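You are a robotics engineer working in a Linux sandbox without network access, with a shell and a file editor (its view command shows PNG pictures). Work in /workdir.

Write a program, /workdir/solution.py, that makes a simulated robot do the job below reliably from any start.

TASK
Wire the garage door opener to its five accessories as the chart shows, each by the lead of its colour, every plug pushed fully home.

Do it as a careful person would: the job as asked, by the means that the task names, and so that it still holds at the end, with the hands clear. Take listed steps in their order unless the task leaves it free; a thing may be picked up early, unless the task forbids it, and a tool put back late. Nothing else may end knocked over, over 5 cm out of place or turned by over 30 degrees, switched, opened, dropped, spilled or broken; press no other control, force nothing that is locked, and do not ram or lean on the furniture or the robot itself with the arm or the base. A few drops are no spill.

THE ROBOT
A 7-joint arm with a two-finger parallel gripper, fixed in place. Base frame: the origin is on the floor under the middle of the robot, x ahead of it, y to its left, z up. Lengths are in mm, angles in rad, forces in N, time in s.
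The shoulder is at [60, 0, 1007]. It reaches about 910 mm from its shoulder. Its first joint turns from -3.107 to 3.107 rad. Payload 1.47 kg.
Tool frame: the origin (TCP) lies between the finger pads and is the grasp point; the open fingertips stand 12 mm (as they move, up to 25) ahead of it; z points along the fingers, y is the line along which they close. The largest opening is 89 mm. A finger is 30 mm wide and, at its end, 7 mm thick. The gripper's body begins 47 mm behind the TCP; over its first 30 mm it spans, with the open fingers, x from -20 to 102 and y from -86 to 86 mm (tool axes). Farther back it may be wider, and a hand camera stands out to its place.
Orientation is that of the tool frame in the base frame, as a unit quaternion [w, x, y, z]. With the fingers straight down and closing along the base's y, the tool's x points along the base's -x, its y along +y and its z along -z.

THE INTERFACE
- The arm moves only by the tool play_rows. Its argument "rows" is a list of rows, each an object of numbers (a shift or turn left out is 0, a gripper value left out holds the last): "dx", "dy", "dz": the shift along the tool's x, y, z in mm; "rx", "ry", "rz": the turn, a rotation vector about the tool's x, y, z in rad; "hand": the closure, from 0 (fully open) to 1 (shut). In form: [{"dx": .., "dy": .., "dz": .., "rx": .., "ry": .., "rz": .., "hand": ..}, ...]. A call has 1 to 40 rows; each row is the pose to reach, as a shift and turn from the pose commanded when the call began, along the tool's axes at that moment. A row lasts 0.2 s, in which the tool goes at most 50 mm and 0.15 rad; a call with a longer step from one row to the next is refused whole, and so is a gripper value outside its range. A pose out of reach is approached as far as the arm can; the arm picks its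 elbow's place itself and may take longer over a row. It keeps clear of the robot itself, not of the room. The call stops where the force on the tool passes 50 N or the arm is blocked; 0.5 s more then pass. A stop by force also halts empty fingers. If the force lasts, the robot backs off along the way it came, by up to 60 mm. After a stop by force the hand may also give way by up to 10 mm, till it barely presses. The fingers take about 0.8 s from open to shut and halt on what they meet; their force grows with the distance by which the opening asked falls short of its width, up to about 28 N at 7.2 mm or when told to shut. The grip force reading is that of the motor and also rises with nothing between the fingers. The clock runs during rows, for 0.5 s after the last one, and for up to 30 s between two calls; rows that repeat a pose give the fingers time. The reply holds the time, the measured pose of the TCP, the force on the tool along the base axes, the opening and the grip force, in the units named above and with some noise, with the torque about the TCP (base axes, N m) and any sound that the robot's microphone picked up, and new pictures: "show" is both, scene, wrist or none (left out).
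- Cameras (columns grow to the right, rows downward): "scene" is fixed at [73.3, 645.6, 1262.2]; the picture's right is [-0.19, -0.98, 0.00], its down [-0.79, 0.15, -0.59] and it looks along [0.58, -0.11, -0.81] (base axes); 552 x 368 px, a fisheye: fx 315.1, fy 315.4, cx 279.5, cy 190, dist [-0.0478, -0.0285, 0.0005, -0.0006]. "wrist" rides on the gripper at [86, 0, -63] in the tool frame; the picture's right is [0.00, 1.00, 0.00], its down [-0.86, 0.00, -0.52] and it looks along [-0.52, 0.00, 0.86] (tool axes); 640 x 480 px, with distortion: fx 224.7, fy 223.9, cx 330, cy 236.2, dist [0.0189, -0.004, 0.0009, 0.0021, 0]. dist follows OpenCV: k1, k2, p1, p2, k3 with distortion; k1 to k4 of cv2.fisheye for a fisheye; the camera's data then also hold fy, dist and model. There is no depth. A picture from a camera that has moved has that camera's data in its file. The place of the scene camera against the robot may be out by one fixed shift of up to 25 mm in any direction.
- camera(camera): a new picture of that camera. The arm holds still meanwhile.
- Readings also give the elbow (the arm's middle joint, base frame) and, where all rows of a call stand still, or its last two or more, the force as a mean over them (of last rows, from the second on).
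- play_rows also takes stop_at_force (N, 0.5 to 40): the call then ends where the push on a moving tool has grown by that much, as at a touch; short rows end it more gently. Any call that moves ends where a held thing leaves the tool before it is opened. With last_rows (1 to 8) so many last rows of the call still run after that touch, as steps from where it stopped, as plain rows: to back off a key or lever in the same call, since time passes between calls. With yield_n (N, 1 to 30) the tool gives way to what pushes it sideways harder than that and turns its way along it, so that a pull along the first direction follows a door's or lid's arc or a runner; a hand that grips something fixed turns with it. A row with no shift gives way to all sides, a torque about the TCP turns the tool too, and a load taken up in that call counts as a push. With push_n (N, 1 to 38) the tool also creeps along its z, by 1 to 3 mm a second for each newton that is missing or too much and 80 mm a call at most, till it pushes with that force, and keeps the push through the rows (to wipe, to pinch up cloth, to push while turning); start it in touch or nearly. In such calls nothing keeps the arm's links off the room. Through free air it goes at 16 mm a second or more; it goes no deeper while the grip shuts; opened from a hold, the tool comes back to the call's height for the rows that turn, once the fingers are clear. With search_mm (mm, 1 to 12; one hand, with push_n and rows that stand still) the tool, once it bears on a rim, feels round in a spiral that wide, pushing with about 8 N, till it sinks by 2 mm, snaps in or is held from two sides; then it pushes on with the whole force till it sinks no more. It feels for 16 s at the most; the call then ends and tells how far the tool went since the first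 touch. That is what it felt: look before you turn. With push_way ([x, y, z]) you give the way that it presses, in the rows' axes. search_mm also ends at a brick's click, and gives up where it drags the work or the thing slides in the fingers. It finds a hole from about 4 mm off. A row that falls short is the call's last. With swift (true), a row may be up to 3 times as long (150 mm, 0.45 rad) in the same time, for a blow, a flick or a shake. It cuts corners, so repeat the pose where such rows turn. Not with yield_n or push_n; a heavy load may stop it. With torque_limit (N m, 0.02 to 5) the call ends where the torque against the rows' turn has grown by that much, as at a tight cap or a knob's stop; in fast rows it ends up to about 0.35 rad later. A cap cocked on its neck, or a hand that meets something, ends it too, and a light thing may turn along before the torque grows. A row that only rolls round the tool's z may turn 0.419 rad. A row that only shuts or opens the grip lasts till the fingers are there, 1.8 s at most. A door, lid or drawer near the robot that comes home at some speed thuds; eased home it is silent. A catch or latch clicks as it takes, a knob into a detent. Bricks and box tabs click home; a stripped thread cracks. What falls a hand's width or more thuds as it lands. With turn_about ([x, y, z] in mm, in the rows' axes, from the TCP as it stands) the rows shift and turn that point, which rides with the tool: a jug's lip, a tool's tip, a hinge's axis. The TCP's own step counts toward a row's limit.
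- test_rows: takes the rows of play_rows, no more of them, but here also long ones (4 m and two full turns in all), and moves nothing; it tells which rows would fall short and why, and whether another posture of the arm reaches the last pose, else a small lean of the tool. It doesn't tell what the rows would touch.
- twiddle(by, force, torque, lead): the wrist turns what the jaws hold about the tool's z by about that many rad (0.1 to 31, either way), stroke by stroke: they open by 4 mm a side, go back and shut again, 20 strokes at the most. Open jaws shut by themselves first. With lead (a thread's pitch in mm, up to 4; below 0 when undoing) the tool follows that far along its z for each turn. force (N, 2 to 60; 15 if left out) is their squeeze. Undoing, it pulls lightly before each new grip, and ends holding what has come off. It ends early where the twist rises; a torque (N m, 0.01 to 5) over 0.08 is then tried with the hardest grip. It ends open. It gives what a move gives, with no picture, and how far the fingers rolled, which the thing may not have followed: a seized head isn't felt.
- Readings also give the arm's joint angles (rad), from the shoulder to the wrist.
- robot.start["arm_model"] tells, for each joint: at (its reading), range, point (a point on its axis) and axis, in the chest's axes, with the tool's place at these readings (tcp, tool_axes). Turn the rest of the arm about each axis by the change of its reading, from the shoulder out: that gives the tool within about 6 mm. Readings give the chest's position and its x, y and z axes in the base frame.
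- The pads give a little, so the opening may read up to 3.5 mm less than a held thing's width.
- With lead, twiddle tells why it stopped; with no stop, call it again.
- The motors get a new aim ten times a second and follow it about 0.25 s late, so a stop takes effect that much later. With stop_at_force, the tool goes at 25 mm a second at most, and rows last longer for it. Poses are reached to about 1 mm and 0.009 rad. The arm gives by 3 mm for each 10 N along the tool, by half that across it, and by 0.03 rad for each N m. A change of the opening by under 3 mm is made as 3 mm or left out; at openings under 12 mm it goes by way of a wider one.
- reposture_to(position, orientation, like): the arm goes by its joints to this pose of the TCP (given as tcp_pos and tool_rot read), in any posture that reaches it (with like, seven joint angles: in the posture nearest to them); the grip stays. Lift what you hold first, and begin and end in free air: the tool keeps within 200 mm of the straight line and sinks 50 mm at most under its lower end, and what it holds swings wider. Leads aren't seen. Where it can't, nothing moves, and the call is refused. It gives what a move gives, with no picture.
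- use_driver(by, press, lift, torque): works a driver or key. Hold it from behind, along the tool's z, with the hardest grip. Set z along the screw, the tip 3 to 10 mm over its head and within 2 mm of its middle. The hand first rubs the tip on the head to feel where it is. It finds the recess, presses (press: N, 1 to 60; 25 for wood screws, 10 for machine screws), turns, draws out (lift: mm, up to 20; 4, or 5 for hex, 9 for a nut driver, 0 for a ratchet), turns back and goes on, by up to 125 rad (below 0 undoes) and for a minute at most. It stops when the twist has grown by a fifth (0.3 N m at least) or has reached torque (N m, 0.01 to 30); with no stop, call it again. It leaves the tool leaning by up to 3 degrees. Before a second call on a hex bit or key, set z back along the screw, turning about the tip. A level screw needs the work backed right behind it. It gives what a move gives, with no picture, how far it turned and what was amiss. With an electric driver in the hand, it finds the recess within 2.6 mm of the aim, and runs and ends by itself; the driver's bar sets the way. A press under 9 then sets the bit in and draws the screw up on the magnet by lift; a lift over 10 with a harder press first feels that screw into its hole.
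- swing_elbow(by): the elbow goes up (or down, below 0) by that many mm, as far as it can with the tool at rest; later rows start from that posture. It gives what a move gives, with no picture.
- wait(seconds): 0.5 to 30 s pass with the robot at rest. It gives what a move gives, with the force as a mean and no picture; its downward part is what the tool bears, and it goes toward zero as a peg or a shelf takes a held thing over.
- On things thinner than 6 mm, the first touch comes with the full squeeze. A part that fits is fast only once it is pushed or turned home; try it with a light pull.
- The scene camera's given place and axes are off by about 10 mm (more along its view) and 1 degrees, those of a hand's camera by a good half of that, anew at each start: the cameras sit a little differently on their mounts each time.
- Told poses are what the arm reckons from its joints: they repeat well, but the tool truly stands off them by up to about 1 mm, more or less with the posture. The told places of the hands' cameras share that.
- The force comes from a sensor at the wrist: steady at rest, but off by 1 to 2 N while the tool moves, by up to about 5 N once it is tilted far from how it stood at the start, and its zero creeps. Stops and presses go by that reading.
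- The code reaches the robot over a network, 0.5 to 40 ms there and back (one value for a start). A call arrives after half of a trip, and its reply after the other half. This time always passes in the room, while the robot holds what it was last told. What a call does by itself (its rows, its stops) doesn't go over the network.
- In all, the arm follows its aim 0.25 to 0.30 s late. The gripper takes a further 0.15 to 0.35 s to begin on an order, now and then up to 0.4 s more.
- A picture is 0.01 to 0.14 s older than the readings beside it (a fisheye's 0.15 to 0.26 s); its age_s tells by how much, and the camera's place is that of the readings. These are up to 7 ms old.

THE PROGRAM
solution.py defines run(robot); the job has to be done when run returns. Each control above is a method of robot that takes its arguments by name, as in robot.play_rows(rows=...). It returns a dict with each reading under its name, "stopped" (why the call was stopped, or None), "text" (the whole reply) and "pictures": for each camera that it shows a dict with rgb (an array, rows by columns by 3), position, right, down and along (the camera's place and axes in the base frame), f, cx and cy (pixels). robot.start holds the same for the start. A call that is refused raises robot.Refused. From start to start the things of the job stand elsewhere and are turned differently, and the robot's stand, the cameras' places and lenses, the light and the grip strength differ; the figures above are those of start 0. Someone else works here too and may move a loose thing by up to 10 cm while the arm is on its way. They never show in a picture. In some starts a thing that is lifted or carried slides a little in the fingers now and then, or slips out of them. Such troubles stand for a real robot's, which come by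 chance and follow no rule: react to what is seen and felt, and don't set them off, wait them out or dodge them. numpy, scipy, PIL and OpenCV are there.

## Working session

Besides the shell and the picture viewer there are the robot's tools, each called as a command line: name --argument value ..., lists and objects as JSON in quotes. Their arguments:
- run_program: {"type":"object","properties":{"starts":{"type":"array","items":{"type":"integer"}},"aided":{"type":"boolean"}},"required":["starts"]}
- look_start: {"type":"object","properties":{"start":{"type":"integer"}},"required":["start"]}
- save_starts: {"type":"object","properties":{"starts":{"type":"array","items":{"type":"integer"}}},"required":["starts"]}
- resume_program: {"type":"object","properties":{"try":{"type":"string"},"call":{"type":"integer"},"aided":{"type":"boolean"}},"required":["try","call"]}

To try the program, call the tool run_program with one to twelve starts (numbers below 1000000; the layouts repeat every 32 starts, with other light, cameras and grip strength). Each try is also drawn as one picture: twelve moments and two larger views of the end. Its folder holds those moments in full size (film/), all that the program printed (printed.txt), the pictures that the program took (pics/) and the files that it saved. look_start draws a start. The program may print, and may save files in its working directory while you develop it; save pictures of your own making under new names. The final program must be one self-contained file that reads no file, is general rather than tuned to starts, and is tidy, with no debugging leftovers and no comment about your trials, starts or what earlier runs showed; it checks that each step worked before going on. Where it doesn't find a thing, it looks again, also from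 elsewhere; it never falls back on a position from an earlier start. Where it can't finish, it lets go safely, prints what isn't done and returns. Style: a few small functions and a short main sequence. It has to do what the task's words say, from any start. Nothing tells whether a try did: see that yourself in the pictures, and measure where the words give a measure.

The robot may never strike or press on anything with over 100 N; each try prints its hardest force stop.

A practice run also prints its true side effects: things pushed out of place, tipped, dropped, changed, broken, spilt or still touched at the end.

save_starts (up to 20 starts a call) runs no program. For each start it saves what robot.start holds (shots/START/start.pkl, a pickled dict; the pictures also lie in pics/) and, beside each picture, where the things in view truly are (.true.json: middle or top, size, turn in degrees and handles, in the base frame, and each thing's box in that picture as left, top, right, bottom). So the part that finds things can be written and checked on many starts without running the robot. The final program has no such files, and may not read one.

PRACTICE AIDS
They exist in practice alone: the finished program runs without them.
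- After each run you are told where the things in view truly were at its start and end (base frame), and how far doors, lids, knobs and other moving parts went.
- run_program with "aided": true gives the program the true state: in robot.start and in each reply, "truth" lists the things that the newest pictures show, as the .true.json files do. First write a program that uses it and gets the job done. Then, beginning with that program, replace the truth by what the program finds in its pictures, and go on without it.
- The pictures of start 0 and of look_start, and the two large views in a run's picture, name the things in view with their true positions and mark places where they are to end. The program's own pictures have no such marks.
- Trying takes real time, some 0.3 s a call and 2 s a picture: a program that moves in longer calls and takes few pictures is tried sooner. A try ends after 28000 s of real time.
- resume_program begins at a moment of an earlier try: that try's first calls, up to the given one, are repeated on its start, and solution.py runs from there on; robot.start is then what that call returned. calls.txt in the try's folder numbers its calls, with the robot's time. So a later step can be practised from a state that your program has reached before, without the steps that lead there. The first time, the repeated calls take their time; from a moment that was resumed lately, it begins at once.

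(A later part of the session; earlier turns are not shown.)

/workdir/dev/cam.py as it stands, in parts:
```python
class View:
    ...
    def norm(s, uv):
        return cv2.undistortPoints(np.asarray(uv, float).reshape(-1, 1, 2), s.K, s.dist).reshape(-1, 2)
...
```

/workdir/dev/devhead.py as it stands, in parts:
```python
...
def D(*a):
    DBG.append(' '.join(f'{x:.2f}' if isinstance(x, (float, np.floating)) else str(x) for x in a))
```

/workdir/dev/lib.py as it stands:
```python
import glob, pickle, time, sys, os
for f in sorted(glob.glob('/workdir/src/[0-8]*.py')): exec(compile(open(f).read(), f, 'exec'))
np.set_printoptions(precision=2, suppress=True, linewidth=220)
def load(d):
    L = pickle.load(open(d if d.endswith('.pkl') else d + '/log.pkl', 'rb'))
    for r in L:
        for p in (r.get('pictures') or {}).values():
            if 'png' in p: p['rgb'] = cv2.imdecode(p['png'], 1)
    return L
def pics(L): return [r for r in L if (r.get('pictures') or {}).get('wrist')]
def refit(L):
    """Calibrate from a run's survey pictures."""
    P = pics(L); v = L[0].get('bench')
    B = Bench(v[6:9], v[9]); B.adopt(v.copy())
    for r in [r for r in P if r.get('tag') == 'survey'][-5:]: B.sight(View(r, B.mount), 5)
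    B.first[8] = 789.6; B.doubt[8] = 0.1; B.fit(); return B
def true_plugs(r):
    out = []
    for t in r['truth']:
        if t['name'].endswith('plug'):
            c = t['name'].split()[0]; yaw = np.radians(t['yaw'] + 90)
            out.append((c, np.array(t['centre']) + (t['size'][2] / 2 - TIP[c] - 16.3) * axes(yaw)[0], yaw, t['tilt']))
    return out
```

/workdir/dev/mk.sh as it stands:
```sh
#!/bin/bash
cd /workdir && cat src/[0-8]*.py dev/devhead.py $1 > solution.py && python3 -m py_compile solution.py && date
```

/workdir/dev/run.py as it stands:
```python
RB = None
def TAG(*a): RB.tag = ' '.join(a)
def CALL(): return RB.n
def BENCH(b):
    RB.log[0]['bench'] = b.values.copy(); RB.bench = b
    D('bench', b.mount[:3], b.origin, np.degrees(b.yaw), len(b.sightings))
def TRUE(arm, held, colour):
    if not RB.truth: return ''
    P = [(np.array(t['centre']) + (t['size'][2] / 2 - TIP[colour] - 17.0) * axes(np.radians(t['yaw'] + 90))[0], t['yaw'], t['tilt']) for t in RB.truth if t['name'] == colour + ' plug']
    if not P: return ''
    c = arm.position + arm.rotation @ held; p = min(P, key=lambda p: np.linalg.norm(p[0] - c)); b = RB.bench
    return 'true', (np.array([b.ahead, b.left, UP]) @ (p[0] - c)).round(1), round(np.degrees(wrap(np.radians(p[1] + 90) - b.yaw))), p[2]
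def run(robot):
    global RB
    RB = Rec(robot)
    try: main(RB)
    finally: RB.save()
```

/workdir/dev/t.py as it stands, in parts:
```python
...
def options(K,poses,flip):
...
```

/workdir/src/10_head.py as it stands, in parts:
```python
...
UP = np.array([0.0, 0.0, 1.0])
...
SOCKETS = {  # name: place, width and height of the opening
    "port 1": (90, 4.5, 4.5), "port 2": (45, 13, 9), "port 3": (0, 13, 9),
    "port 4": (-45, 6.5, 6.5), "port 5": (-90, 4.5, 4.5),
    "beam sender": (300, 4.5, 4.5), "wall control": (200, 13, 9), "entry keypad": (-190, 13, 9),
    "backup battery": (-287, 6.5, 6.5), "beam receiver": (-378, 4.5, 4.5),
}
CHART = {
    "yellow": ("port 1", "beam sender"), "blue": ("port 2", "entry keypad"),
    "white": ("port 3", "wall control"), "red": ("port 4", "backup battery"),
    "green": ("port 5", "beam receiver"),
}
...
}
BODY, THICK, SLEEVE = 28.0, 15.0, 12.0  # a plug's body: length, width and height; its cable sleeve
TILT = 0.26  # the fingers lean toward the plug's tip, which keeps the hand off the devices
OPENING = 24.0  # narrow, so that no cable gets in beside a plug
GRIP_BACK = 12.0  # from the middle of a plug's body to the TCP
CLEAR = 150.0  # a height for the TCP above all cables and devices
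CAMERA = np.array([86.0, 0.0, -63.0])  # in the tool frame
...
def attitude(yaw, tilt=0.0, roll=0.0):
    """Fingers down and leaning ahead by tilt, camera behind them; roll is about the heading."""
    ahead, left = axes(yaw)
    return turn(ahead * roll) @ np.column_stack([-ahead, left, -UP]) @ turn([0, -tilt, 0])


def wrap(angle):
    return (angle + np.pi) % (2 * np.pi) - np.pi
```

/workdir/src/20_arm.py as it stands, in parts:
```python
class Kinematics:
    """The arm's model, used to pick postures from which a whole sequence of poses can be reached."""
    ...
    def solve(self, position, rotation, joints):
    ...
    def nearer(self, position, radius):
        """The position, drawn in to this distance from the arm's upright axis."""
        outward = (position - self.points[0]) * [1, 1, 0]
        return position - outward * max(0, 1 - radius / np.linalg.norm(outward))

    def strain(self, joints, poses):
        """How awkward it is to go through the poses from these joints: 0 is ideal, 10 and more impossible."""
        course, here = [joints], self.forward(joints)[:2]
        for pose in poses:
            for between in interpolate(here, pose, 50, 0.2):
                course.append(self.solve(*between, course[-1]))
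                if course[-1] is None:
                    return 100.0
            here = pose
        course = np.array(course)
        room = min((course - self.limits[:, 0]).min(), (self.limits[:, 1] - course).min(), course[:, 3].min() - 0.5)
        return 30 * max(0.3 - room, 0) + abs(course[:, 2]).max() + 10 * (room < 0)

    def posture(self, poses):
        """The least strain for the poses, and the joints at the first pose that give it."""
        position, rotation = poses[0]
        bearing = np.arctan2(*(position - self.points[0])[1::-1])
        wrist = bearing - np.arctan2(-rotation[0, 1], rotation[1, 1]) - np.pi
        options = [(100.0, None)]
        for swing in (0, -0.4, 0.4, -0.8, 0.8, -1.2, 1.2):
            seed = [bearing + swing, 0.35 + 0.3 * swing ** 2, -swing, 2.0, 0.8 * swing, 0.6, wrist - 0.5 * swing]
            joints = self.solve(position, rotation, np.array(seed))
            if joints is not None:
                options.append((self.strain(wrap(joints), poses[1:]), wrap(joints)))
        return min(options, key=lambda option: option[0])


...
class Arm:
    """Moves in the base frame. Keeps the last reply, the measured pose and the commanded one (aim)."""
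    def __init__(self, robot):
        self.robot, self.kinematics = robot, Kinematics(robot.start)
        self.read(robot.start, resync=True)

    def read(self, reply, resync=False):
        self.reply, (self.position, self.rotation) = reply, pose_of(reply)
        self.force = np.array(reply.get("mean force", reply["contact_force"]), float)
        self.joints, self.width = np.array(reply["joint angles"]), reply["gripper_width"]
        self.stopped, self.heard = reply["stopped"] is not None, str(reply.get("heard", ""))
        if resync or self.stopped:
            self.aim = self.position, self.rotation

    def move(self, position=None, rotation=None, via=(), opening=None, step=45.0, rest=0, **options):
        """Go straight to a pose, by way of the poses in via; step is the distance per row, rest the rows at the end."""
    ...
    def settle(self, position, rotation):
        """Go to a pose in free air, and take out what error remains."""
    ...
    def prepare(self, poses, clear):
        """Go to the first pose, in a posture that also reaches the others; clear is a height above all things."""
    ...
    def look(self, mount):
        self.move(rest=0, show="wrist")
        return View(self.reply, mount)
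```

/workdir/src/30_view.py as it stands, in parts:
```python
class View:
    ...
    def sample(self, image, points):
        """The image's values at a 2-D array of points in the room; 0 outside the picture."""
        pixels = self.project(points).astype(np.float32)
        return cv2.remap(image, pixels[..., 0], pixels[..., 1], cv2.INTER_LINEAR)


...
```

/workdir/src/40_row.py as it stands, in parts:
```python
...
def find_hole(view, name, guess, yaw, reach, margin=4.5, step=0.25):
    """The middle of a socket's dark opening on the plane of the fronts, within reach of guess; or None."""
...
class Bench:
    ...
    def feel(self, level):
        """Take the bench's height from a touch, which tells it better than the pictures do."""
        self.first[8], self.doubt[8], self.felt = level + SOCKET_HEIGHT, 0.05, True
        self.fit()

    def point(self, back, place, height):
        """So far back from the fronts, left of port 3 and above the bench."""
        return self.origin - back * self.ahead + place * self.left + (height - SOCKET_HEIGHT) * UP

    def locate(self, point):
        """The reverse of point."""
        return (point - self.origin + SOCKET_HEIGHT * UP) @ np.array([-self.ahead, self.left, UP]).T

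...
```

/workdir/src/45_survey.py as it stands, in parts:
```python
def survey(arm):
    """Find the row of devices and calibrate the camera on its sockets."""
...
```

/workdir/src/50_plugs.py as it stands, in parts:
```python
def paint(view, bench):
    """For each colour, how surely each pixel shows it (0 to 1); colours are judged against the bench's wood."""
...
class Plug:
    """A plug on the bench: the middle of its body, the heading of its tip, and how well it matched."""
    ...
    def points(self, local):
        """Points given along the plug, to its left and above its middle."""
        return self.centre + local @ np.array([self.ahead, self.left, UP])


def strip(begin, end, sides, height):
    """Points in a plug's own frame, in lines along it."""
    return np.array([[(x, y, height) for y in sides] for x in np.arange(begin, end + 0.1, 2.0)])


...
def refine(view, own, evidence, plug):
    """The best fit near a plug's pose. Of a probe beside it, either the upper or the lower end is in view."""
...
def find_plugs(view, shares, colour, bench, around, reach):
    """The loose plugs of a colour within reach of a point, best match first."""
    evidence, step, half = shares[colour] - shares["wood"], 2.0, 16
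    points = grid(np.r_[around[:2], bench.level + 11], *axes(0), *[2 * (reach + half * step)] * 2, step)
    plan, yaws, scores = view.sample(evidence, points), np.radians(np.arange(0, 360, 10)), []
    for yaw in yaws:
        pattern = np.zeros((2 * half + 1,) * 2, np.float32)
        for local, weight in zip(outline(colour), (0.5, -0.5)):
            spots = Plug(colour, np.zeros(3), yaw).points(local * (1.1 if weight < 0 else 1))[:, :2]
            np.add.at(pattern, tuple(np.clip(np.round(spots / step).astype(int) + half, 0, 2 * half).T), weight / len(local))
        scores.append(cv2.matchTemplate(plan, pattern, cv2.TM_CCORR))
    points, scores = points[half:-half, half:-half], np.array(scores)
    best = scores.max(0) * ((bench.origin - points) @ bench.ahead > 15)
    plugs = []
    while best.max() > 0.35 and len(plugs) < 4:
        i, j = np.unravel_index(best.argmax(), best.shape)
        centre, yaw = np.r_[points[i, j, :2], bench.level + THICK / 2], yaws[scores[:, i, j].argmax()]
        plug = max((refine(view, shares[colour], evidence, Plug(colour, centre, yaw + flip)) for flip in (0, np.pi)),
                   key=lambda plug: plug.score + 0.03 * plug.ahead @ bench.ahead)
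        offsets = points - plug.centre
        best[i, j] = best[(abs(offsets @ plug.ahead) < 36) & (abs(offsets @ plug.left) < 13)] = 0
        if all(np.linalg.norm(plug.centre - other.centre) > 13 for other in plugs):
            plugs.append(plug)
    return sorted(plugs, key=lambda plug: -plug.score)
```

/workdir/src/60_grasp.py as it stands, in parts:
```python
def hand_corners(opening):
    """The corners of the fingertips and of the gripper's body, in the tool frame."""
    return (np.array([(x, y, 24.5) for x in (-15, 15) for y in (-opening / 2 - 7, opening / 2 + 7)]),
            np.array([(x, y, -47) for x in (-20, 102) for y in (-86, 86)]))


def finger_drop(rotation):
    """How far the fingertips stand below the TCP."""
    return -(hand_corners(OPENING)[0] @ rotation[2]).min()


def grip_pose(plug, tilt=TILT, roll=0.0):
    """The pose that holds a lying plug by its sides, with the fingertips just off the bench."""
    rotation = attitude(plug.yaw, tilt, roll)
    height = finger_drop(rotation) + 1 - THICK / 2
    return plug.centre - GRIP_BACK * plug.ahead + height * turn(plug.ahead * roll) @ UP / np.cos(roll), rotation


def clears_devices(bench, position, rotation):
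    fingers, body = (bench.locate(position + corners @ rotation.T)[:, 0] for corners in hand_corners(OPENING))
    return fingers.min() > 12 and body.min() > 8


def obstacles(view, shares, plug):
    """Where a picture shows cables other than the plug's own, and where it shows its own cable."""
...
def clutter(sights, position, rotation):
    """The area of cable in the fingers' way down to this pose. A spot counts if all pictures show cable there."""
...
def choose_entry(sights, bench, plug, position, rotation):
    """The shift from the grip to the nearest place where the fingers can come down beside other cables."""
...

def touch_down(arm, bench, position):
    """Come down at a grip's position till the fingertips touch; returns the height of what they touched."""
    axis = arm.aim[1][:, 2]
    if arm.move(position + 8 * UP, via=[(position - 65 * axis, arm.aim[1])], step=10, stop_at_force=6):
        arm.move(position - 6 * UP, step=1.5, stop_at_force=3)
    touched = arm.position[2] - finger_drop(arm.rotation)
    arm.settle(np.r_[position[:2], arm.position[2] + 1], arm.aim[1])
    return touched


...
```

```bash
cd /workdir && for r in 33 37; do grep -E "^==|first|searched|push|more|eased" runs/008_start$r/dbg.txt | grep -v note | sed -E 's/\[\(array.*//; s/ +/ /g' | cut -c1-200 | awk '/^==/{printf "\n%s %s %s|", $2,$3,$4; next}{printf "%s |", $0}' ; done | cut -c1-330; python3 - <<'E'
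exec(open('/workdir/dev/lib.py').read())
L=load('runs/008_start33'); print(np.array(L[0]['arm_model']['range']).T, Kinematics(L[0]).points[0])
print([r['text'] for r in L if 'since the first touch' in r['text']][0][:900])
E
```

```text
green beam receiver| first 10.84 [ 7.6 -0.62 -2.34] | searched 6.36 [ 7.86 -0.09 0.33] [-20.36 -0.45 0.58] | push 6.3:16,-2,-4 5.6:19,-2,-5 1.8:16,-1,-4 SNAP [-15.84 -0.35 0.54] | more 1.67 [19.37 -2.15 -5.35] | eased 1.71 [6.24 0.68 1.54] |
red backup battery| first 6.64 [ 8.57 -2.54 -4.1 ] | searched 4.93 [ 7.35 -1.1 0.07] [-18.93 0.75 2.01] | push 4.9:13,6,-4 4.9:17,5,-5 4.9:22,4,-7 2.3:23,4,-6 2.3:28,3,-7 1.4:31,2,-8 SNAP [-15.4 0.74 1.55] | more 1.16 [31.55 2.36 -7.24] | eased 0.84 [10.83 4.9 1.94] |
red port 4|
red port 4| first 6.64 [ 9.79 0.52 -3.96] | searched 4.63 [8. 0.29 0.11] [-18.63 -1.26 -0.25] | push 4.6:17,-14,-6 4.2:22,-12,-8 0.8:20,-10,-7 SNAP [-14.82 -0.92 -0.34] | more 0.12 [ 19.96 -11.02 -7.19] | eased 0.08 [ 5.46 -10.12 1.29] |
blue port 2| first 11.51 [13.24 2.7 -6.06] | searched 5.25 [ 6.76 0.49 -2.6 ] [-19.25 0.04 0.37] | push no snap [-19.25 0.04 0.37] | eased 5.35 [-2.52 -0.66 1.42] |
blue port 2| first 7.26 [ 3.49 0.22 -3.01] | push 6.4:6,1,-3 5.1:9,1,-5 4.5:12,2,-6 3.8:16,2,-6 0.8:14,1,-4 SNAP [-14.83 0.24 0.16] | more 0.56 [16.74 1.81 -4.64] | eased 0.41 [ 4.29 -0.86 0.82] |
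blue entry keypad|
blue entry keypad|
blue entry keypad|
blue entry keypad|
white port 3| first 8.02 [ 4.55 0.48 -2.08] | push 5.9:4,1,-2 4.9:8,1,-4 3.9:11,2,-5 0.6:9,1,-3 SNAP [-14.57 0.3 0.54] | more -0.63 [ 8.93 0.28 -2.69] | eased -0.68 [ 4.06 -0.65 -0.38] |
white wall control|
white wall control| first 8.14 [ 4.16 1. -1.14] | push 6.7:6,2,-2 6.1:10,3,-2 4.7:12,3,-2 3.7:15,5,-4 3.0:19,6,-5 3.0:21,6,-5 2.9:27,7,-6 2.6:30,7,-5 2.1:31,6,-4 1.3:33,6,-4 0.5:35,6,-4 -2.0:35,5,-3 -4.1:36,5,-2 SNAP [-9.9 0.06 -1.43] | more -4.11 [37.74 5.22 -1.69] | eased -4.16 [13.39 -4.91 4.96] |
yellow beam sender| first 8.05 [ 3.03 1.5 -0.92] | push 6.6:5,2,-2 5.4:7,3,-2 4.3:9,3,-4 1.9:9,3,-3 0.2:10,3,-3 SNAP [-14.23 -0.18 0.12] | more 0.28 [13.07 4.8 -3.56] | eased 0.23 [ 5.01 0.24 -0.59] |
yellow port 1| first 8.47 [ 3.48 -0.17 -1.04] | push 6.8:4,1,-1 5.6:7,0,-2 4.5:10,1,-3 2.0:10,1,-2 0.1:11,1,-3 SNAP [-14.13 0.14 0.13] | more 0.11 [14.79 1.38 -4.55] | eased 0.11 [ 4.61 -0.8 -0.2 ] |
green port 5|
green port 5|
green port 5|
green port 5|
green port 5|
green port 5|
green beam receiver| first 9.81 [ 7.31 0.25 -1.57] | push 8.8:10,-0,-1 8.6:16,-0,-5 8.2:19,-0,-5 7.5:22,-0,-7 6.7:26,-0,-7 5.9:30,-0,-8 1.6:24,0,-4 SNAP [-15.56 -0.24 -0.72] | more 1.54 [27.86 -0.44 -6.24] | eased 1.53 [8.31 0.8 3.25] |
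red port 4| first 7.15 [ 8.3 1.84 -3.69] | searched 4.82 [ 8.04 0.36 -0.32] [-18.82 -0.46 1.13] | push 4.8:11,-1,0 4.8:17,1,-2 4.6:21,1,-4 4.3:25,1,-5 0.7:22,0,-3 SNAP [-14.67 -0.53 1.19] | more 0.71 [26.1 1.49 -4.93] | eased 0.64 [ 9.11 -1.8 3.61] |
red backup battery| first 8.41 [12.22 0.44 -6.68] | searched 7.23 [ 7.11 -1.65 -7.49] [-21.23 -1.12 -1.18] | push 7.3:8,-6,-8 7.3:14,-4,-9 7.1:18,-4,-9 3.4:19,-3,-8 SNAP [-17.38 -0.97 -0.94] | more 2.93 [17.29 -3.66 -6.7 ] | eased 2.94 [ 4.02 -4.87 -0.64] |
blue port 2| first 8.05 [ 4.04 1.11 -1.62] | push 7.1:7,1,-2 6.3:10,2,-3 5.1:12,3,-4 1.2:11,3,-4 SNAP [-15.17 0.13 0.51] | more 1.12 [13.06 3.3 -3.11] | eased 1.13 [ 3.75 -1.16 0.78] |
blue entry keypad|
blue entry keypad|
blue entry keypad|
blue entry keypad|
blue entry keypad|
white port 3|
white port 3| first 7.45 [ 3.1 0.36 -2.29] | push 5.5:4,0,-2 4.4:7,1,-3 3.4:10,1,-4 0.3:9,1,-4 SNAP [-14.28 0.01 0.44] | more -0.92 [ 9.57 1.04 -3.9 ] | eased -0.87 [ 2.11 -1.06 1.28] |
white wall control| first 8.54 [ 5.85 2.94 -3.39] | push 6.1:5,2,-2 5.2:8,3,-3 4.5:12,5,-4 4.0:15,5,-5 3.8:17,5,-5 -1.0:13,3,-3 SNAP [-13.03 -0.33 0.81] | more -1.01 [15.31 3.66 -3.58] | eased -0.95 [ 6.74 -0.15 0.15] |
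yellow beam sender| first 10.20 [ 6.43 3.66 -2.34] | searched 5.37 [ 8. -0.16 -0.34] [-19.37 -0.7 0.28] | push 5.4:13,-3,-10 5.1:18,-0,-12 4.5:20,1,-11 0.4:17,-2,-9 SNAP [-14.43 -0.68 0.12] | more 0.43 [20.51 0.27 -9.95] | eased 0.45 [ 8.3 -6.61 -4.81] |
yellow port 1| first 10.21 [ 6.62 3.17 -3.14] | searched 6.07 [ 7.89 1.28 -2.63] [-20.07 -0.1 0.73] | push no snap [-20.07 -0.1 0.73] | eased 5.98 [-4.14 0.07 1.68] |
yellow port 1| first 13.14 [10.39 3.68 -4.79] | searched 6.08 [ 6.12 1.51 -2.4 ] [-20.08 -0.31 0.72] | push no snap [-20.08 -0.31 0.72] | eased 6.18 [-3.1 -1.28 1.15] |
yellow port 1| first 12.70 [11.41 3.65 -4.64] | searched 5.71 [ 7.67 -0.1 -3.04] [-19.71 -0.17 1.12] | push no snap [-19.71 -0.17 1.12] | eased 5.76 [-4.16 -1.62 1.29] |
yellow port 1| first 13.16 [11.78 3.67 -4.61] | searched 5.91 [ 7.87 1.51 -2.05] [-19.91 -0.4 0.62] | push no snap [-19.91 -0.4 0.62] | eased 5.92 [-3.99 -0.79 1.68] |
yellow port 1| first 8.94 [ 7.7 2.24 -3.27] | push 6.7:5,1,-2 6.3:8,2,-3 5.8:12,4,-5 5.5:14,3,-4 5.1:18,4,-5 4.4:22,5,-7 4.1:25,6,-7 4.1:28,5,-6 -0.0:25,5,-5 SNAP [-13.95 -0.23 0.71] | more -0.11 [26.88 5.02 -4.66] | eased -0.17 [ 9.97 -2.14 2.09] |
green port 5| first 9.82 [ 7.64 1.42 -3.02] | push 7.4:6,1,-3 6.7:10,2,-4 6.0:14,2,-4 5.4:17,3,-5 4.5:21,3,-7 0.6:17,2,-4 SNAP [-14.58 -0.63 0.19] | more 0.58 [19.95 2.2 -5.1 ] | eased 0.59 [ 5.9 -1.35 2.53] |
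[[-3.05 -2.02 -3.05 -0.05 -3.05 -1.66 -3.05]
 [ 3.05  2.06  3.05  3.16  3.05  3.11  3.05]] [  60.     0.  1006.8]
t: 87.4
tcp_pos: [587.7, 192.3, 811.3]
tool_rot: [0.095, -0.378, 0.917, 0.083]
contact_force: [-7.6, -7.2, 1.3]
mean force: [-5.81, -5.2, -0.43]
ft_torque: [-0.1, 0.1, 0.02]
gripper_width: 14.8
gripper_force: 28.2
joint angles: [0.283, 0.417, 0.028, 2.028, 0.33, 0.545, 2.398]
elbow: [220.0, 48.2, 1254.0]
joints allow a turn about the tool's z of: [0.873, -6.283]
the tool went since the first touch: [4.4, 2.2, 0.7]
chest position: [-0.2, -0.2, 1006.8]
chest axes: [[1.0, 0.0, 0.0002], [0.0, 1.0, 0.0002], [-0.0002, -0.0002, 1.0]]
```

```bash
cd /workdir && CROP=200,130,440,370 python3 dev/sheet.py 1.3 5 008/37:standoff,grip && python3 - <<'E'
import cv2
a=cv2.imread('/workdir/view/a.png'); print(a.shape); cv2.imwrite('/workdir/view/a.png',a[:624])
E
```

```text
(2184, 1560, 3)
```

View /workdir/view/a.png

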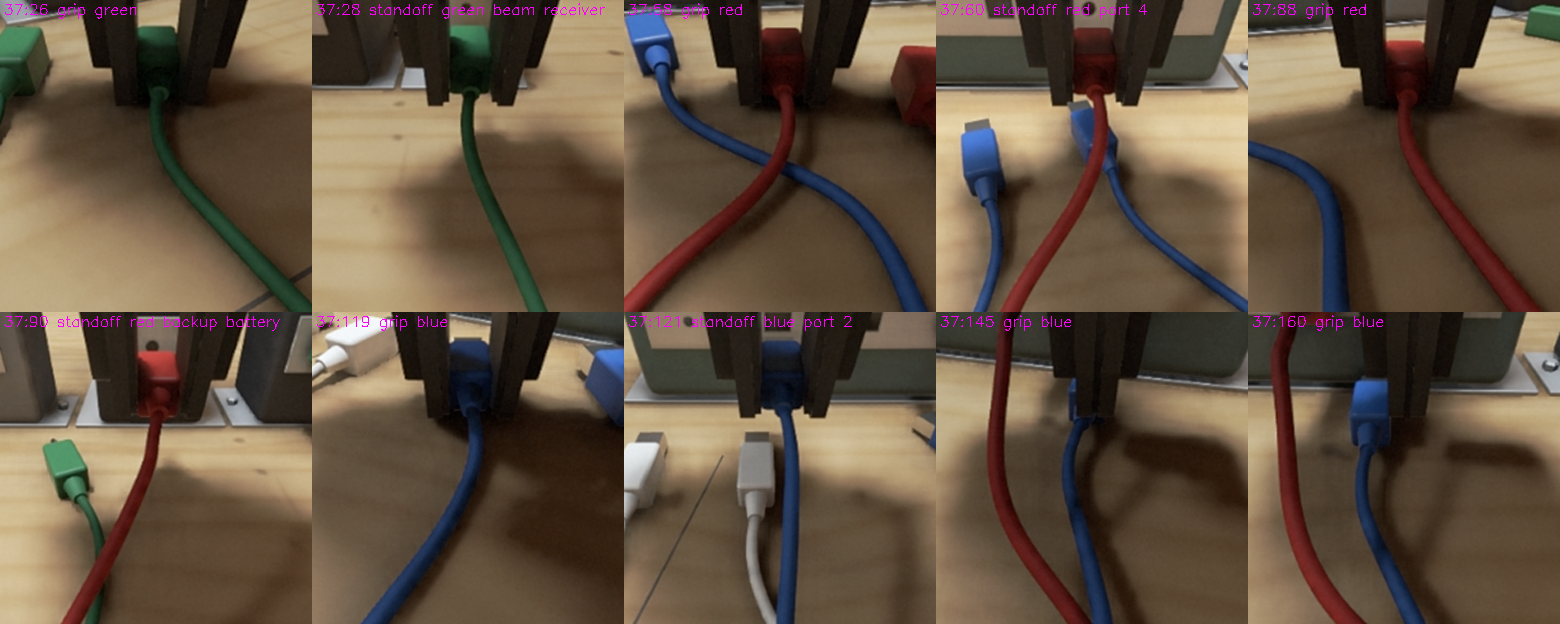

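```bash
cd /workdir && cp -r src src_v8 && python3 - <<'E'
import re
def sub(f,a,b):
    s=open(f).read(); assert s.count(a)==1,(f,a,s.count(a)); open(f,'w').write(s.replace(a,b))
sub('src/10_head.py','''TIP = {''','''STEPS = [  # lead, socket, and the lane where its other plug then waits, so that no later cable covers it
    ("green", "beam receiver", (-343, -323)), ("red", "backup battery", (-245, -80)),
    ("white", "wall control", (90, 160)), ("blue", "port 2", (-8, 8)),
    ("red", "port 4", None), ("blue", "entry keypad", None), ("white", "port 3", None),
    ("yellow", "beam sender", (225, 260)), ("yellow", "port 1", None), ("green", "port 5", None),
]
TIP = {''')
sub('src/10_head.py','''BODY, THICK, SLEEVE = 28.0, 15.0, 12.0  # a plug's body: length, width and height; its cable sleeve''','''BODY, THICK, SLEEVE = 28.0, 15.0, 10.5  # a plug's body: its length, its width and height; its cable sleeve's width''')
sub('src/20_arm.py','''        return 30 * max(0.3 - room, 0) + abs(course[:, 2]).max() + 10 * (room < 0)''','''        swing = abs(course[:, 2]).max()
        return 30 * max(0.3 - room, 0) + swing + 10 * (room < 0 or swing > 1.5)''')
sub('src/20_arm.py','''            joints = self.solve(position, rotation, np.array(seed))
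            if joints is not None:
                options.append((self.strain(wrap(joints), poses[1:]), wrap(joints)))
''','''            for flipped in (0, 1):
                joints = self.solve(position, rotation, seed + flipped * np.array([0, 0.3, 0, -0.5, np.pi, -1.2, np.pi]))
                if joints is not None:
                    options.append((self.strain(wrap(joints), poses[1:]) + 0.5 * flipped, wrap(joints)))
''')
sub('src/20_arm.py','''        self.robot, self.kinematics = robot, Kinematics(robot.start)
''','''        self.robot, self.kinematics, self.sounds = robot, Kinematics(robot.start), []
''')
sub('src/20_arm.py','''        self.stopped, self.heard = reply["stopped"] is not None, str(reply.get("heard", ""))
''','''        self.stopped = reply["stopped"] is not None
        self.sounds += [sound for sound in ("snap", "pop") if sound in str(reply.get("heard"))]
''')
sub('src/50_plugs.py','''        if all(np.linalg.norm(plug.centre - other.centre) > 13 for other in plugs):''','''        if bench.locate(plug.centre)[0] > 18 and all(np.linalg.norm(plug.centre - other.centre) > 13 for other in plugs):''')
E
python3 - <<'E'
exec(open('/workdir/dev/lib.py').read())
L=load('runs/008_start33'); K=Kinematics(L[0]); B=refit(L)
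p=Plug('red',B.point(100,-250,7.5),B.yaw); g=grip_pose(p)
print(K.posture([(g[0]+200*UP,g[1]),g]))
L=load('runs/008_start37'); K=Kinematics(L[0]); B=refit(L)
for pl in (-300,-200,-100,0,100,200,300):
    p=Plug('red',B.point(100,pl,7.5),B.yaw); g=grip_pose(p)
    print(pl,p.centre,K.posture([(g[0]+200*UP,g[1]),g]))
E
```

```text
(np.float64(1.4658773795785587), array([ 0.5 , -0.26,  0.02,  2.39,  0.11,  0.77,  2.8 ]))
-300 [482.97 -49.3  747.1 ] (np.float64(4.375244819229646), array([ 0.85,  0.19, -1.13,  1.9 , -2.85, -0.92, -0.41]))
-200 [483.02  50.7  747.1 ] (np.float64(4.274571073235167), array([-0.84,  0.19,  1.13,  1.9 ,  2.84, -0.92,  0.42]))
-100 [483.06 150.7  747.1 ] (np.float64(0.08171208575455005), array([ 0.41, -0.27, -0.02,  2.39, -0.15,  0.78, -2.66]))
0 [483.11 250.7  747.1 ] (np.float64(0.1068284892782955), array([ 0.65, -0.1 , -0.04,  2.22, -0.21,  0.82, -2.41]))
100 [483.15 350.7  747.1 ] (np.float64(0.13388418453550013), array([ 0.86,  0.1 , -0.09,  1.97, -0.22,  0.89, -2.25]))
200 [483.2 450.7 747.1] (np.float64(0.10785510124765092), array([ 0.97,  0.35, -0.08,  1.64, -0.21,  1.  , -2.15]))
300 [483.25 550.7  747.1 ] (np.float64(0.08819366176259916), array([ 1.04,  0.68, -0.07,  1.13, -0.18,  1.2 , -2.1 ]))
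```

```bash
cd /workdir && python3 dev/t.py
```

```text
33 beam receiver    23.3/  1.0   0.1/  0.8   0.1/  0.5 [ 0.55  0.42 -0.24  1.81 -2.69 -0.87 -1.44]
33 backup battery   14.4/  1.0  11.9/  0.9   0.1/  0.5 [ 0.97  0.32 -0.29  1.94 -2.73 -0.75 -1.07]
33 port 4            0.7/  0.5  11.8/  0.9  11.7/  1.0 [ 1.09  0.41 -0.71  1.93 -2.48 -0.86 -1.48]
33 port 2            0.1/  0.5   0.1/  0.8  19.0/  1.0 [ 0.21  0.49  1.01  1.92  2.67 -0.75 -0.06]
33 entry keypad     11.5/  0.9  11.7/  0.8   1.4/  1.0 [ 1.6   0.42 -0.77  1.92 -2.51 -0.79 -1.01]
33 port 5            1.4/  0.9  11.5/  0.8  11.5/  0.9 [ 0.65  0.62 -0.66  1.65 -2.41 -1.06 -1.79]
33 wall control      0.1/  1.5   0.1/  1.8   3.4/  2.1 [ 1.98  0.68 -1.14  1.84 -2.19 -0.95 -1.05]
37 beam receiver    33.2/  1.0  19.4/  1.0   0.1/  0.5 [ 0.06  0.28 -0.28  2.01 -2.73 -0.75 -1.19]
37 backup battery   11.6/  0.9  11.8/  0.8   7.8/  1.0 [ 0.88  0.37 -0.8   1.98 -2.54 -0.76 -0.97]
37 port 4            0.1/  0.5   3.0/  0.9  34.2/  1.0 [ 0.68  0.33 -0.79  2.04 -2.53 -0.77 -1.18]
37 port 2            0.1/  0.4   0.1/  0.3  12.8/  0.9 [-0.2   0.51  0.91  1.84  2.59 -0.77  0.25]
37 entry keypad      5.0/  0.9   4.9/  0.8  11.5/  0.9 [-0.12  0.54  0.89  1.8   2.57 -0.78  0.3 ]
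37 port 5            0.2/  0.8  19.4/  0.9  35.7/  1.0 [ 0.17  0.4  -0.71  1.95 -2.48 -0.89 -1.61]
37 wall control      0.1/100.0   0.1/100.0   1.3/100.0 None
```

```bash
cd /workdir && cat > dev/t.py <<'E'
exec(open('/workdir/dev/lib.py').read())
L=load('runs/008_start37'); K=Kinematics(L[0]); B=refit(L)
p=Plug('red',B.point(100,-300,7.5),B.yaw); g=grip_pose(p)
for h in (0,100,200,260):
  position,rotation=g[0]+h*UP,g[1]
  bearing = np.arctan2(*(position - K.points[0])[1::-1])
  wrist = bearing - np.arctan2(-rotation[0, 1], rotation[1, 1]) - np.pi
  for swing in (0, 0.4, 0.8, 1.2, 1.6):
    seed = np.array([bearing + swing, 0.35 + 0.3 * swing ** 2, -swing, 2.0, 0.8 * swing, 0.6, wrist - 0.5 * swing])+[0,0.3,0,-0.5,np.pi,-1.2,np.pi]
    j=K.solve(position, rotation, seed)
    print(h,swing,wrap(j), round(K.strain(wrap(j),[g]),1))
E
python3 dev/t.py
```

```text
0 0 [-0.21  0.39  0.06  2.12 -3.1  -0.37 -0.19] 20.5
0 0.4 [ 0.01  0.4  -0.24  2.14 -2.75 -0.38 -0.55] 0.2
0 0.8 [ 0.24  0.42 -0.56  2.19 -2.4  -0.43 -0.9 ] 0.6
0 1.2 [ 0.52  0.52 -0.91  2.26 -2.05 -0.54 -1.23] 0.9
0 1.6 [ 0.8   0.84 -1.28  2.31 -1.69 -0.86 -1.45] 1.3
100 0 [-0.19  0.2   0.04  2.06 -3.09 -0.63 -0.18] 20.2
100 0.4 [ 0.23  0.22 -0.45  2.06 -2.9  -0.64 -0.37] 4.8
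100 0.8 [ 0.62  0.3  -0.93  2.09 -2.65 -0.68 -0.62] 0.9
100 1.2 [ 0.88  0.49 -1.33  2.14 -2.3  -0.79 -0.94] 1.3
100 1.6 [ 0.97  0.78 -1.56  2.19 -1.98 -1.03 -1.19] 11.6
200 0 [-0.18  0.09  0.03  1.89 -3.1  -0.9  -0.17] 20.4
200 0.4 [ 0.35  0.11 -0.54  1.9  -3.01 -0.9  -0.25] 8.3
200 0.8 [ 0.85  0.19 -1.13  1.9  -2.85 -0.92 -0.41] 3.9
200 1.2 [ 1.06  0.45 -1.56  1.95 -2.47 -1.03 -0.75] 11.6
200 1.6 [ 1.04  0.74 -1.74  2.   -2.17 -1.22 -1.01] 11.7
260 0 [-0.17  0.07  0.03  1.75 -3.1  -1.06 -0.16] 20.5
260 0.4 [ 0.38  0.08 -0.56  1.75 -3.04 -1.07 -0.22] 9.1
260 0.8 [ 0.91  0.16 -1.19  1.76 -2.9  -1.08 -0.35] 5.4
260 1.2 [ 1.08  0.44 -1.63  1.79 -2.53 -1.19 -0.68] 11.6
260 1.6 [ 1.03  0.71 -1.81  1.84 -2.24 -1.36 -0.93] 11.8
```

```bash
cd /workdir && sed -i 's/for swing in (0, -0.4, 0.4, -0.8, 0.8, -1.2, 1.2):/for swing in (0, -0.4, 0.4, -0.7, 0.7, -1.0, 1.0, -1.3, 1.3):/' src/20_arm.py && python3 - <<'E'
s=open('/workdir/src/60_grasp.py').read()
s=s[:s.index('def touch_down')]+'''def clear_spot(sight, bench, plug, lane):
    """Where to lay a plug down: in the lane, near by and away from cables."""
    (view, others, own), back = obstacles(*sight, plug), bench.locate(plug.centre)[0]
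    spots = [Plug(plug.colour, bench.point(back, place, THICK / 2), bench.yaw)
             for back in range(70, 151, 10) for place in np.linspace(lane[0] + 5, lane[1] - 5, 9)]

    def cost(spot):
        footprint = spot.points(strip(-44, 32, np.arange(-26, 27, 2.0), -2))
        return 4 * view.sample(others + 0.5 * own, footprint).sum() + 0.5 * np.linalg.norm(spot.centre - plug.centre)
    return min(spots, key=cost)


def touch_down(arm, position):
    """Come down at a grip's position till the fingertips touch; returns the height of what they touched."""
    axis = arm.aim[1][:, 2]
    if arm.move(position + 8 * UP, via=[(position - 65 * axis, arm.aim[1])], step=10, stop_at_force=6):
        arm.move(position - 6 * UP, step=1.5, stop_at_force=3)
    touched = arm.position[2] - finger_drop(arm.rotation)
    arm.settle(np.r_[position[:2], arm.position[2] + 1], arm.aim[1])
    return touched


def take(arm, bench, plug, grip, entry):
    """Shut the fingers on a plug, pushing cables aside on the way from the entry. Tells whether they hold it."""
    position, rotation = grip
    arm.move(position + entry - 90 * rotation[:, 2], rotation, opening=OPENING)
    if abs(entry @ plug.left) > 1:
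        over = position + (THICK + 1) * UP
        arm.move(over + entry, via=[(position + entry - 65 * rotation[:, 2], rotation)], step=10, stop_at_force=6)
        arm.move(position, via=[(over, rotation)], step=5, stop_at_force=5)
    else:
        touched = touch_down(arm, position + entry)
        D('  touched', touched, touched - bench.level)  #D
        if touched - bench.level > 8:
            return False
        if entry.any():
            arm.move(np.r_[position[:2], arm.aim[0][2]], step=5, stop_at_force=6)
        elif touched - bench.level < (-0.5 if bench.felt else 3):
            bench.feel(touched)
    TAG('grip', plug.colour)  #D
    arm.move(opening=0, rest=1, show="wrist")
    D('  width', arm.width, arm.reply['gripper_force'])  #D
    return arm.width > 3


def let_go(arm):
    arm.move(opening=OPENING, rest=1)
    arm.move(arm.aim[0] - 65 * arm.aim[1][:, 2], step=20)


def route(bench, start, held, target, tilt, height):
    """Poses that carry a held plug up to a height, across and down to the target."""
    rotation = attitude(target.yaw, tilt)
    end = target.centre - rotation @ held
    top = bench.level + height - (rotation @ held)[2]
    lifted = np.r_[start[0][:2], top] - max(0, 75 - bench.locate(start[0])[0]) * bench.ahead
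    return [(lifted, start[1]), (np.r_[end[:2], top], rotation), (end, rotation)]


def carry(arm, poses):
    """Tells whether the plug got there, unhindered and still in the fingers."""
    *via, end = poses
    return arm.move(*end, via=via, step=15, stop_at_force=8) and abs(arm.width - THICK) < 2


def lay_down(arm, bench, held, spot, tilt, height):
    """Carry the held plug over a spot, lower it till it bears on something, and let go."""
    above = Plug(spot.colour, spot.centre + 12 * UP, spot.yaw)
    carry(arm, route(bench, arm.aim, held, above, tilt, height))
    if arm.width > 3:
        floor = bench.level + finger_drop(arm.rotation) + 1
        arm.move(np.r_[arm.aim[0][:2], floor], step=3, stop_at_force=3)
    D('  laid', bench.locate(arm.position + arm.rotation @ held), arm.width, arm.reply['stopped'])  #D
    let_go(arm)
'''
open('/workdir/src/60_grasp.py','w').write(s)
E
cat > src/70_insert.py <<'E'


class Mating:
    """Pushes a plug into a socket by feel; held is the middle of the plug's body in the tool frame."""

    def __init__(self, arm, bench, socket, held, gap):
        self.arm, self.socket, self.held = arm, socket, held
        self.frame, self.rotation = np.array([bench.ahead, bench.left, UP]), arm.aim[1]
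        arm.settle(socket - (gap + BODY / 2) * bench.ahead - self.rotation @ held, self.rotation)
        self.tare, self.lag, self.mark = arm.force, arm.aim[0] - arm.position, len(arm.sounds)

    @property
    def gap(self):
        """From the plug's body to the front, as long as the plug doesn't slide in the fingers."""
        return (self.socket - self.arm.position - self.arm.rotation @ self.held) @ self.frame[0] - BODY / 2

    @property
    def push(self):
        """The force on the plug: ahead, to the left and up."""
        return self.frame @ (self.tare - self.arm.force)

    @property
    def snapped(self):
        return self.arm.sounds[self.mark:][-1:] == ["snap"]

    def shift(self, ahead, left=0.0, up=0.0):
        return self.arm.move(self.arm.aim[0] + [ahead, left, up] @ self.frame, step=1.5, rest=2)

    def advance(self, force, gap):
        """Go in, yielding to side loads, till the plug snaps home or this force or gap is reached."""
        prof = []  #D
        while not self.snapped and self.push[0] < force and self.gap > gap:
            if not self.shift(5 if self.push[0] < 2 else 2.5, *-self.push[1:] / 10):
                break
            prof.append(f'{self.gap:.1f}:{self.push[0]:.0f},{self.push[1]:.0f},{self.push[2]:.0f}')  #D
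        D('  push', ' '.join(prof), 'SNAP' if self.snapped else 'no snap')  #D

    def ease(self):
        self.arm.move(self.arm.position + self.lag, self.rotation, step=3, rest=2)

    def search(self):
        """Feel for the hole from its rim, then set the tool straight again about the plug's front."""
        self.ease()
        self.arm.move(rest=2, push_n=10, search_mm=6, push_way=(self.rotation.T @ self.frame[0]).tolist())
        self.arm.aim = self.arm.position, self.arm.rotation
        front = self.held + self.rotation.T @ self.frame[0] * BODY / 2
        self.arm.move(self.arm.position + (self.arm.rotation - self.rotation) @ front, self.rotation, rest=2)
        D('  searched', self.gap, self.push, self.frame @ (self.arm.position + self.arm.rotation @ self.held - self.socket))  #D

    def caught(self):
        """Whether the tip is in the hole: it then resists a shift to either side."""
        self.ease()
        self.shift(0, 2)
        left = self.push[1]
        self.shift(0, -4)
        right = self.push[1]
        self.shift(0, 2)
        D('  caught', left, right)  #D
        return left - right > 8

    def finish(self):
        """Close what gap the snap has left, and take the load off the plug."""
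        if self.snapped:
            self.shift(1.5)
            D('  more', self.gap, self.push)  #D
        self.ease()
        D('  eased', self.gap, self.push)  #D
        return self.snapped


def press(arm, bench, socket):
    """Push a plug that sits in its socket home from behind, with the fingers round its sleeve."""
    rotation = attitude(bench.yaw, TILT)
    held = hand_corners(0)[0][0] * [1, 0, 1] + rotation.T @ (BODY / 2 * bench.ahead + 2 * UP)
    if not arm.move(socket - (13 + BODY / 2) * bench.ahead - rotation @ held, rotation, step=10, stop_at_force=6):
        return False
    arm.move(opening=SLEEVE, rest=2)
    TAG('press')  #D
    arm.move(rest=0, show="wrist")  #D
    mating = Mating(arm, bench, socket, held, 13)
    mating.advance(39, -3)
    return mating.finish()


def insert(arm, bench, name, colour, held):
    """Push the plug that is held before a socket into it. Tells whether it is home, and whether it stays there."""
    socket, tip = bench.sockets[name], TIP[colour]
    TAG('standoff', colour, name)  #D
    hole = find_hole(arm.look(bench.mount), name, socket, bench.yaw, 3)
    D('  hole', None if hole is None else bench.locate(hole) - bench.locate(socket), 'w', arm.width, 'F', arm.force, TRUE(arm, held, colour))  #D
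    if hole is not None:
        socket = socket + (hole - socket) @ bench.left * bench.left
    mating = Mating(arm, bench, socket, held, tip + 3)
    mating.advance(11, tip - 3)
    if not mating.snapped and mating.gap > tip - 3:
        mating.search()
        if not mating.snapped and not mating.caught():
            return False, False
    mating.advance(LIMIT(36), -3)
    if mating.finish():
        return True, True
    if not mating.caught():
        return False, False
    arm.move(opening=OPENING, rest=1)
    return press(arm, bench, socket), True
E
cat > src/80_main.py <<'E'


def look_down(arm, bench, back, place):
    """A sight of the bench from above: the view and its colours."""
    position = arm.kinematics.nearer(bench.point(back, place, 220), 600)
    arm.prepare([(position, attitude(bench.yaw, -0.15))], bench.level + CLEAR)
    view = arm.look(bench.mount)
    return view, paint(view, bench)


def overview(arm, bench, colour, count):
    """Look from one place after another till count loose plugs of a colour show. Returns the best sight and its plugs."""
    middle, found = np.mean([SOCKETS[name][0] for name in CHART[colour]]), []
    for back, side in ((60, 0), (170, 0), (100, 170), (100, -170), (200, 90), (200, -90)):
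        TAG('over', colour)  #D
        sight = look_down(arm, bench, back, middle + side)
        plugs = find_plugs(*sight, colour, bench, bench.point(back + 60, middle + side, 0), 260)
        found.append((sight, [plug for plug in plugs if plug.score > 0.42][:count]))
        if sum(plug.score > 0.55 for plug in plugs) >= count:
            break
    return max(found, key=lambda option: sum(plug.score for plug in option[1]))


def approach(arm, bench, plug, target, height):
    """Go above a plug, if possible in a posture that also reaches the target. Returns the grip's tilt and roll, and that."""
    def ready(grip, after):
        above = grip[0] + 100 * UP - max(0, 60 - bench.locate(grip[0])[0]) * bench.ahead, grip[1]
        return clears_devices(bench, *grip) and arm.prepare([above, grip, *after], bench.level + CLEAR)

    for tilt in (TILT, 0.4):
        grip = grip_pose(plug, tilt)
        poses = route(bench, grip, grip[1].T @ (plug.centre - grip[0]), target, tilt, height)
        if ready(grip, [*poses, (poses[-1][0] + STANDOFF * bench.ahead, poses[-1][1])]):
            return tilt, 0.0, True
    for roll in np.array([0, 0.3, 0.6]) * np.sign(wrap(plug.yaw - bench.yaw)):
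        if ready(grip_pose(plug, TILT, roll), []):
            return TILT, roll, False
    return None


def look_closely(arm, bench, plug):
    """The sight from above a plug, and the plug as it shows there; None if it has gone."""
    TAG('close', plug.colour)  #D
    view = arm.look(bench.mount)
    shares = paint(view, bench)
    seen = [near for near in find_plugs(view, shares, plug.colour, bench, plug.centre, 12) if near.ahead @ plug.ahead > 0.95]
    if seen and seen[0].score > min(0.6, plug.score):
        return (view, shares), seen[0]
    own = shares[plug.colour]
    D('  weak close view', [round(float(near.score), 2) for near in seen], refine(view, own, own - shares["wood"], plug).score)  #D
    return (view, shares), plug if refine(view, own, own - shares["wood"], plug).score > 0.1 else None


def pick(arm, bench, sight, plug, target, height):
    """Grip a plug for carrying it to the target; returns its middle in the tool frame, and the tool's tilt.

    A plug that lies badly for that is only drawn to a better place, and None is returned."""
    way = approach(arm, bench, plug, target, height)
    D('  way', way, arm.joints)  #D
    close, plug = look_closely(arm, bench, plug) if way else (None, None)
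    if plug is None:
        return None
    tilt, roll, direct = way
    grip = grip_pose(plug, tilt, roll)
    entry = choose_entry([sight, close], bench, plug, *grip)
    D('  clutter', clutter([obstacles(*s, plug) for s in (sight, close)], *grip), 'entry', entry @ plug.ahead, entry @ plug.left, clutter([obstacles(*s, plug) for s in (sight, close)], grip[0] + entry, grip[1]), 'score', plug.score)  #D
    if take(arm, bench, plug, grip, entry):
        if direct and not entry.any() and abs(arm.width - THICK) < 1.2:
            return arm.rotation.T @ (np.r_[plug.centre[:2], bench.level + THICK / 2] - arm.position) * [1, 0, 1], tilt
        spot = Plug(plug.colour, plug.centre + entry, plug.yaw)
        if not entry.any():
            away = max(25, 80 - bench.locate(plug.centre)[0])
            spot = Plug(plug.colour, plug.centre - away * bench.ahead, plug.yaw + np.clip(wrap(bench.yaw - plug.yaw), -0.7, 0.7))
        position, rotation = grip_pose(spot, tilt, roll)
        arm.move(np.r_[position[:2], arm.aim[0][2]], rotation, step=5, stop_at_force=8)
        D('  dragged', arm.reply['stopped'])  #D
    let_go(arm)
    return None


def park(arm, bench, sight, plug, lane):
    spot = clear_spot(sight, bench, plug, lane)
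    D('  park at', bench.locate(spot.centre)[:2].round())  #D
    hold = pick(arm, bench, sight, plug, spot, 35)
    if hold:
        lay_down(arm, bench, hold[0], spot, hold[1], 35)


def connect(arm, bench, sight, plug, name, height):
    """One attempt to bring a plug home in a socket. Tells whether it snapped in, and whether it is in the socket."""
    target = Plug(plug.colour, bench.sockets[name] - (STANDOFF + BODY / 2) * bench.ahead, bench.yaw)
    hold = pick(arm, bench, sight, plug, target, height)
    if hold is None:
        return False, False
    held, tilt = hold
    poses = route(bench, arm.aim, held, target, tilt, height)
    if carry(arm, poses):
        home, inside = insert(arm, bench, name, plug.colour, held)
        if inside:
            let_go(arm)
            return home, True
        arm.move(*poses[-1], step=10, stop_at_force=30)
    D('  putting back', arm.reply['stopped'], arm.width, arm.force)  #D
    TAG('back', plug.colour)  #D
    arm.move(rest=0, show="wrist")  #D
    if arm.width < 3:
        let_go(arm)
    else:
        _, place, above = bench.locate(arm.position + arm.rotation @ held)
        lay_down(arm, bench, held, clear_spot(sight, bench, plug, (place - 20, place + 20)), tilt, max(above, 35))
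    return False, False


def do_step(arm, bench, filled, colour, name, lane):
    """Plug one end of a lead into a socket, and leave its other end in the lane. filled maps sockets to being home."""
    place, parkings = SOCKETS[name][0], 0
    for _ in range(10):
        free = [socket for socket in CHART[colour] if socket not in filled]
        if name in filled and not (free and lane and parkings < 3):
            return
        sight, plugs = overview(arm, bench, colour, len(free))
        if not plugs:
            return
        outward = sum(plug.left for plug in plugs) * np.sign(sum(place - SOCKETS[other][0] for other in CHART[colour]))
        plugs.sort(key=lambda plug: -plug.centre @ outward)
        spare = bench.locate(plugs[-1].centre)[1]
        D('==', colour, name, 'call', CALL(), [(bench.locate(p.centre)[:2].round(), round(np.degrees(wrap(p.yaw - bench.yaw))), round(float(p.score), 2)) for p in plugs])  #D
        if name in filled and lane[0] - 4 < spare < lane[1] + 4:
            return
        if name in filled or lane and len(plugs) == 2 and abs(spare - place) < 36 and parkings < 2:
            park(arm, bench, sight, plugs[-1], lane)
            parkings += 1
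        else:
            home, inside = connect(arm, bench, sight, plugs[0], name, 75 if len(free) == 2 else 110)
            if inside:
                filled[name] = home


def seated(arm, bench, name, colour):
    """How well a plug shows in a socket, and the gap between its body and the front."""
    socket = bench.sockets[name]
    arm.prepare([(bench.point(45, SOCKETS[name][0], 170), attitude(bench.yaw, 0.1))], bench.level + CLEAR)
    TAG('final', name)  #D
    view = arm.look(bench.mount)
    shares = paint(view, bench)
    plug = refine(view, shares[colour], shares[colour] - shares["wood"], Plug(colour, socket - BODY / 2 * bench.ahead, bench.yaw))
    D('check', name, plug.score, bench.locate(plug.centre) - bench.locate(socket) - [14, 0, 0], wrap(plug.yaw - bench.yaw))  #D


def main(robot):
    arm = Arm(robot)
    TAG('survey')  #D
    bench = survey(arm)
    BENCH(bench)  #D
    arm.move(opening=OPENING)
    filled = {}
    for step in STEPS:
        do_step(arm, bench, filled, *step)
    D('== final')  #D
    for name in sorted(SOCKETS, key=SOCKETS.get):
        seated(arm, bench, name, [colour for colour in CHART if name in CHART[colour]][0])
    print("not done:", [name for name in SOCKETS if not filled.get(name)], "pop" in arm.sounds)
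E
sed -i 's/^CLEAR = 150.0/STANDOFF = 42.0  # from a plug'"'"'s body to the front, where the socket shows beyond the plug\nCLEAR = 150.0/' src/10_head.py
cat >> dev/devhead.py <<'E'
def LIMIT(x): return x
E
cat dev/run.py | head -3; grep -n "def run" dev/*.py
```

```text
RB = None
def TAG(*a): RB.tag = ' '.join(a)
def CALL(): return RB.n
dev/e1.py:1:def run(robot):
dev/e2.py:6:def run(robot):
dev/e3.py:4:def run(robot):
dev/e4.py:3:def run(robot):
dev/run.py:13:def run(robot):
```

```bash
cd /workdir && sed -i 's/^def LIMIT(x): return x/NL = [0]\ndef LIMIT(x):\n    NL[0] += 1; return 13 if NL[0] % 3 == 0 else x/' dev/devhead.py && bash dev/mk.sh dev/run.py && python3 -m pyflakes solution.py 2>&1 | head
```

```text
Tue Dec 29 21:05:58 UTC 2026
python3.13: No module named pyflakes
```

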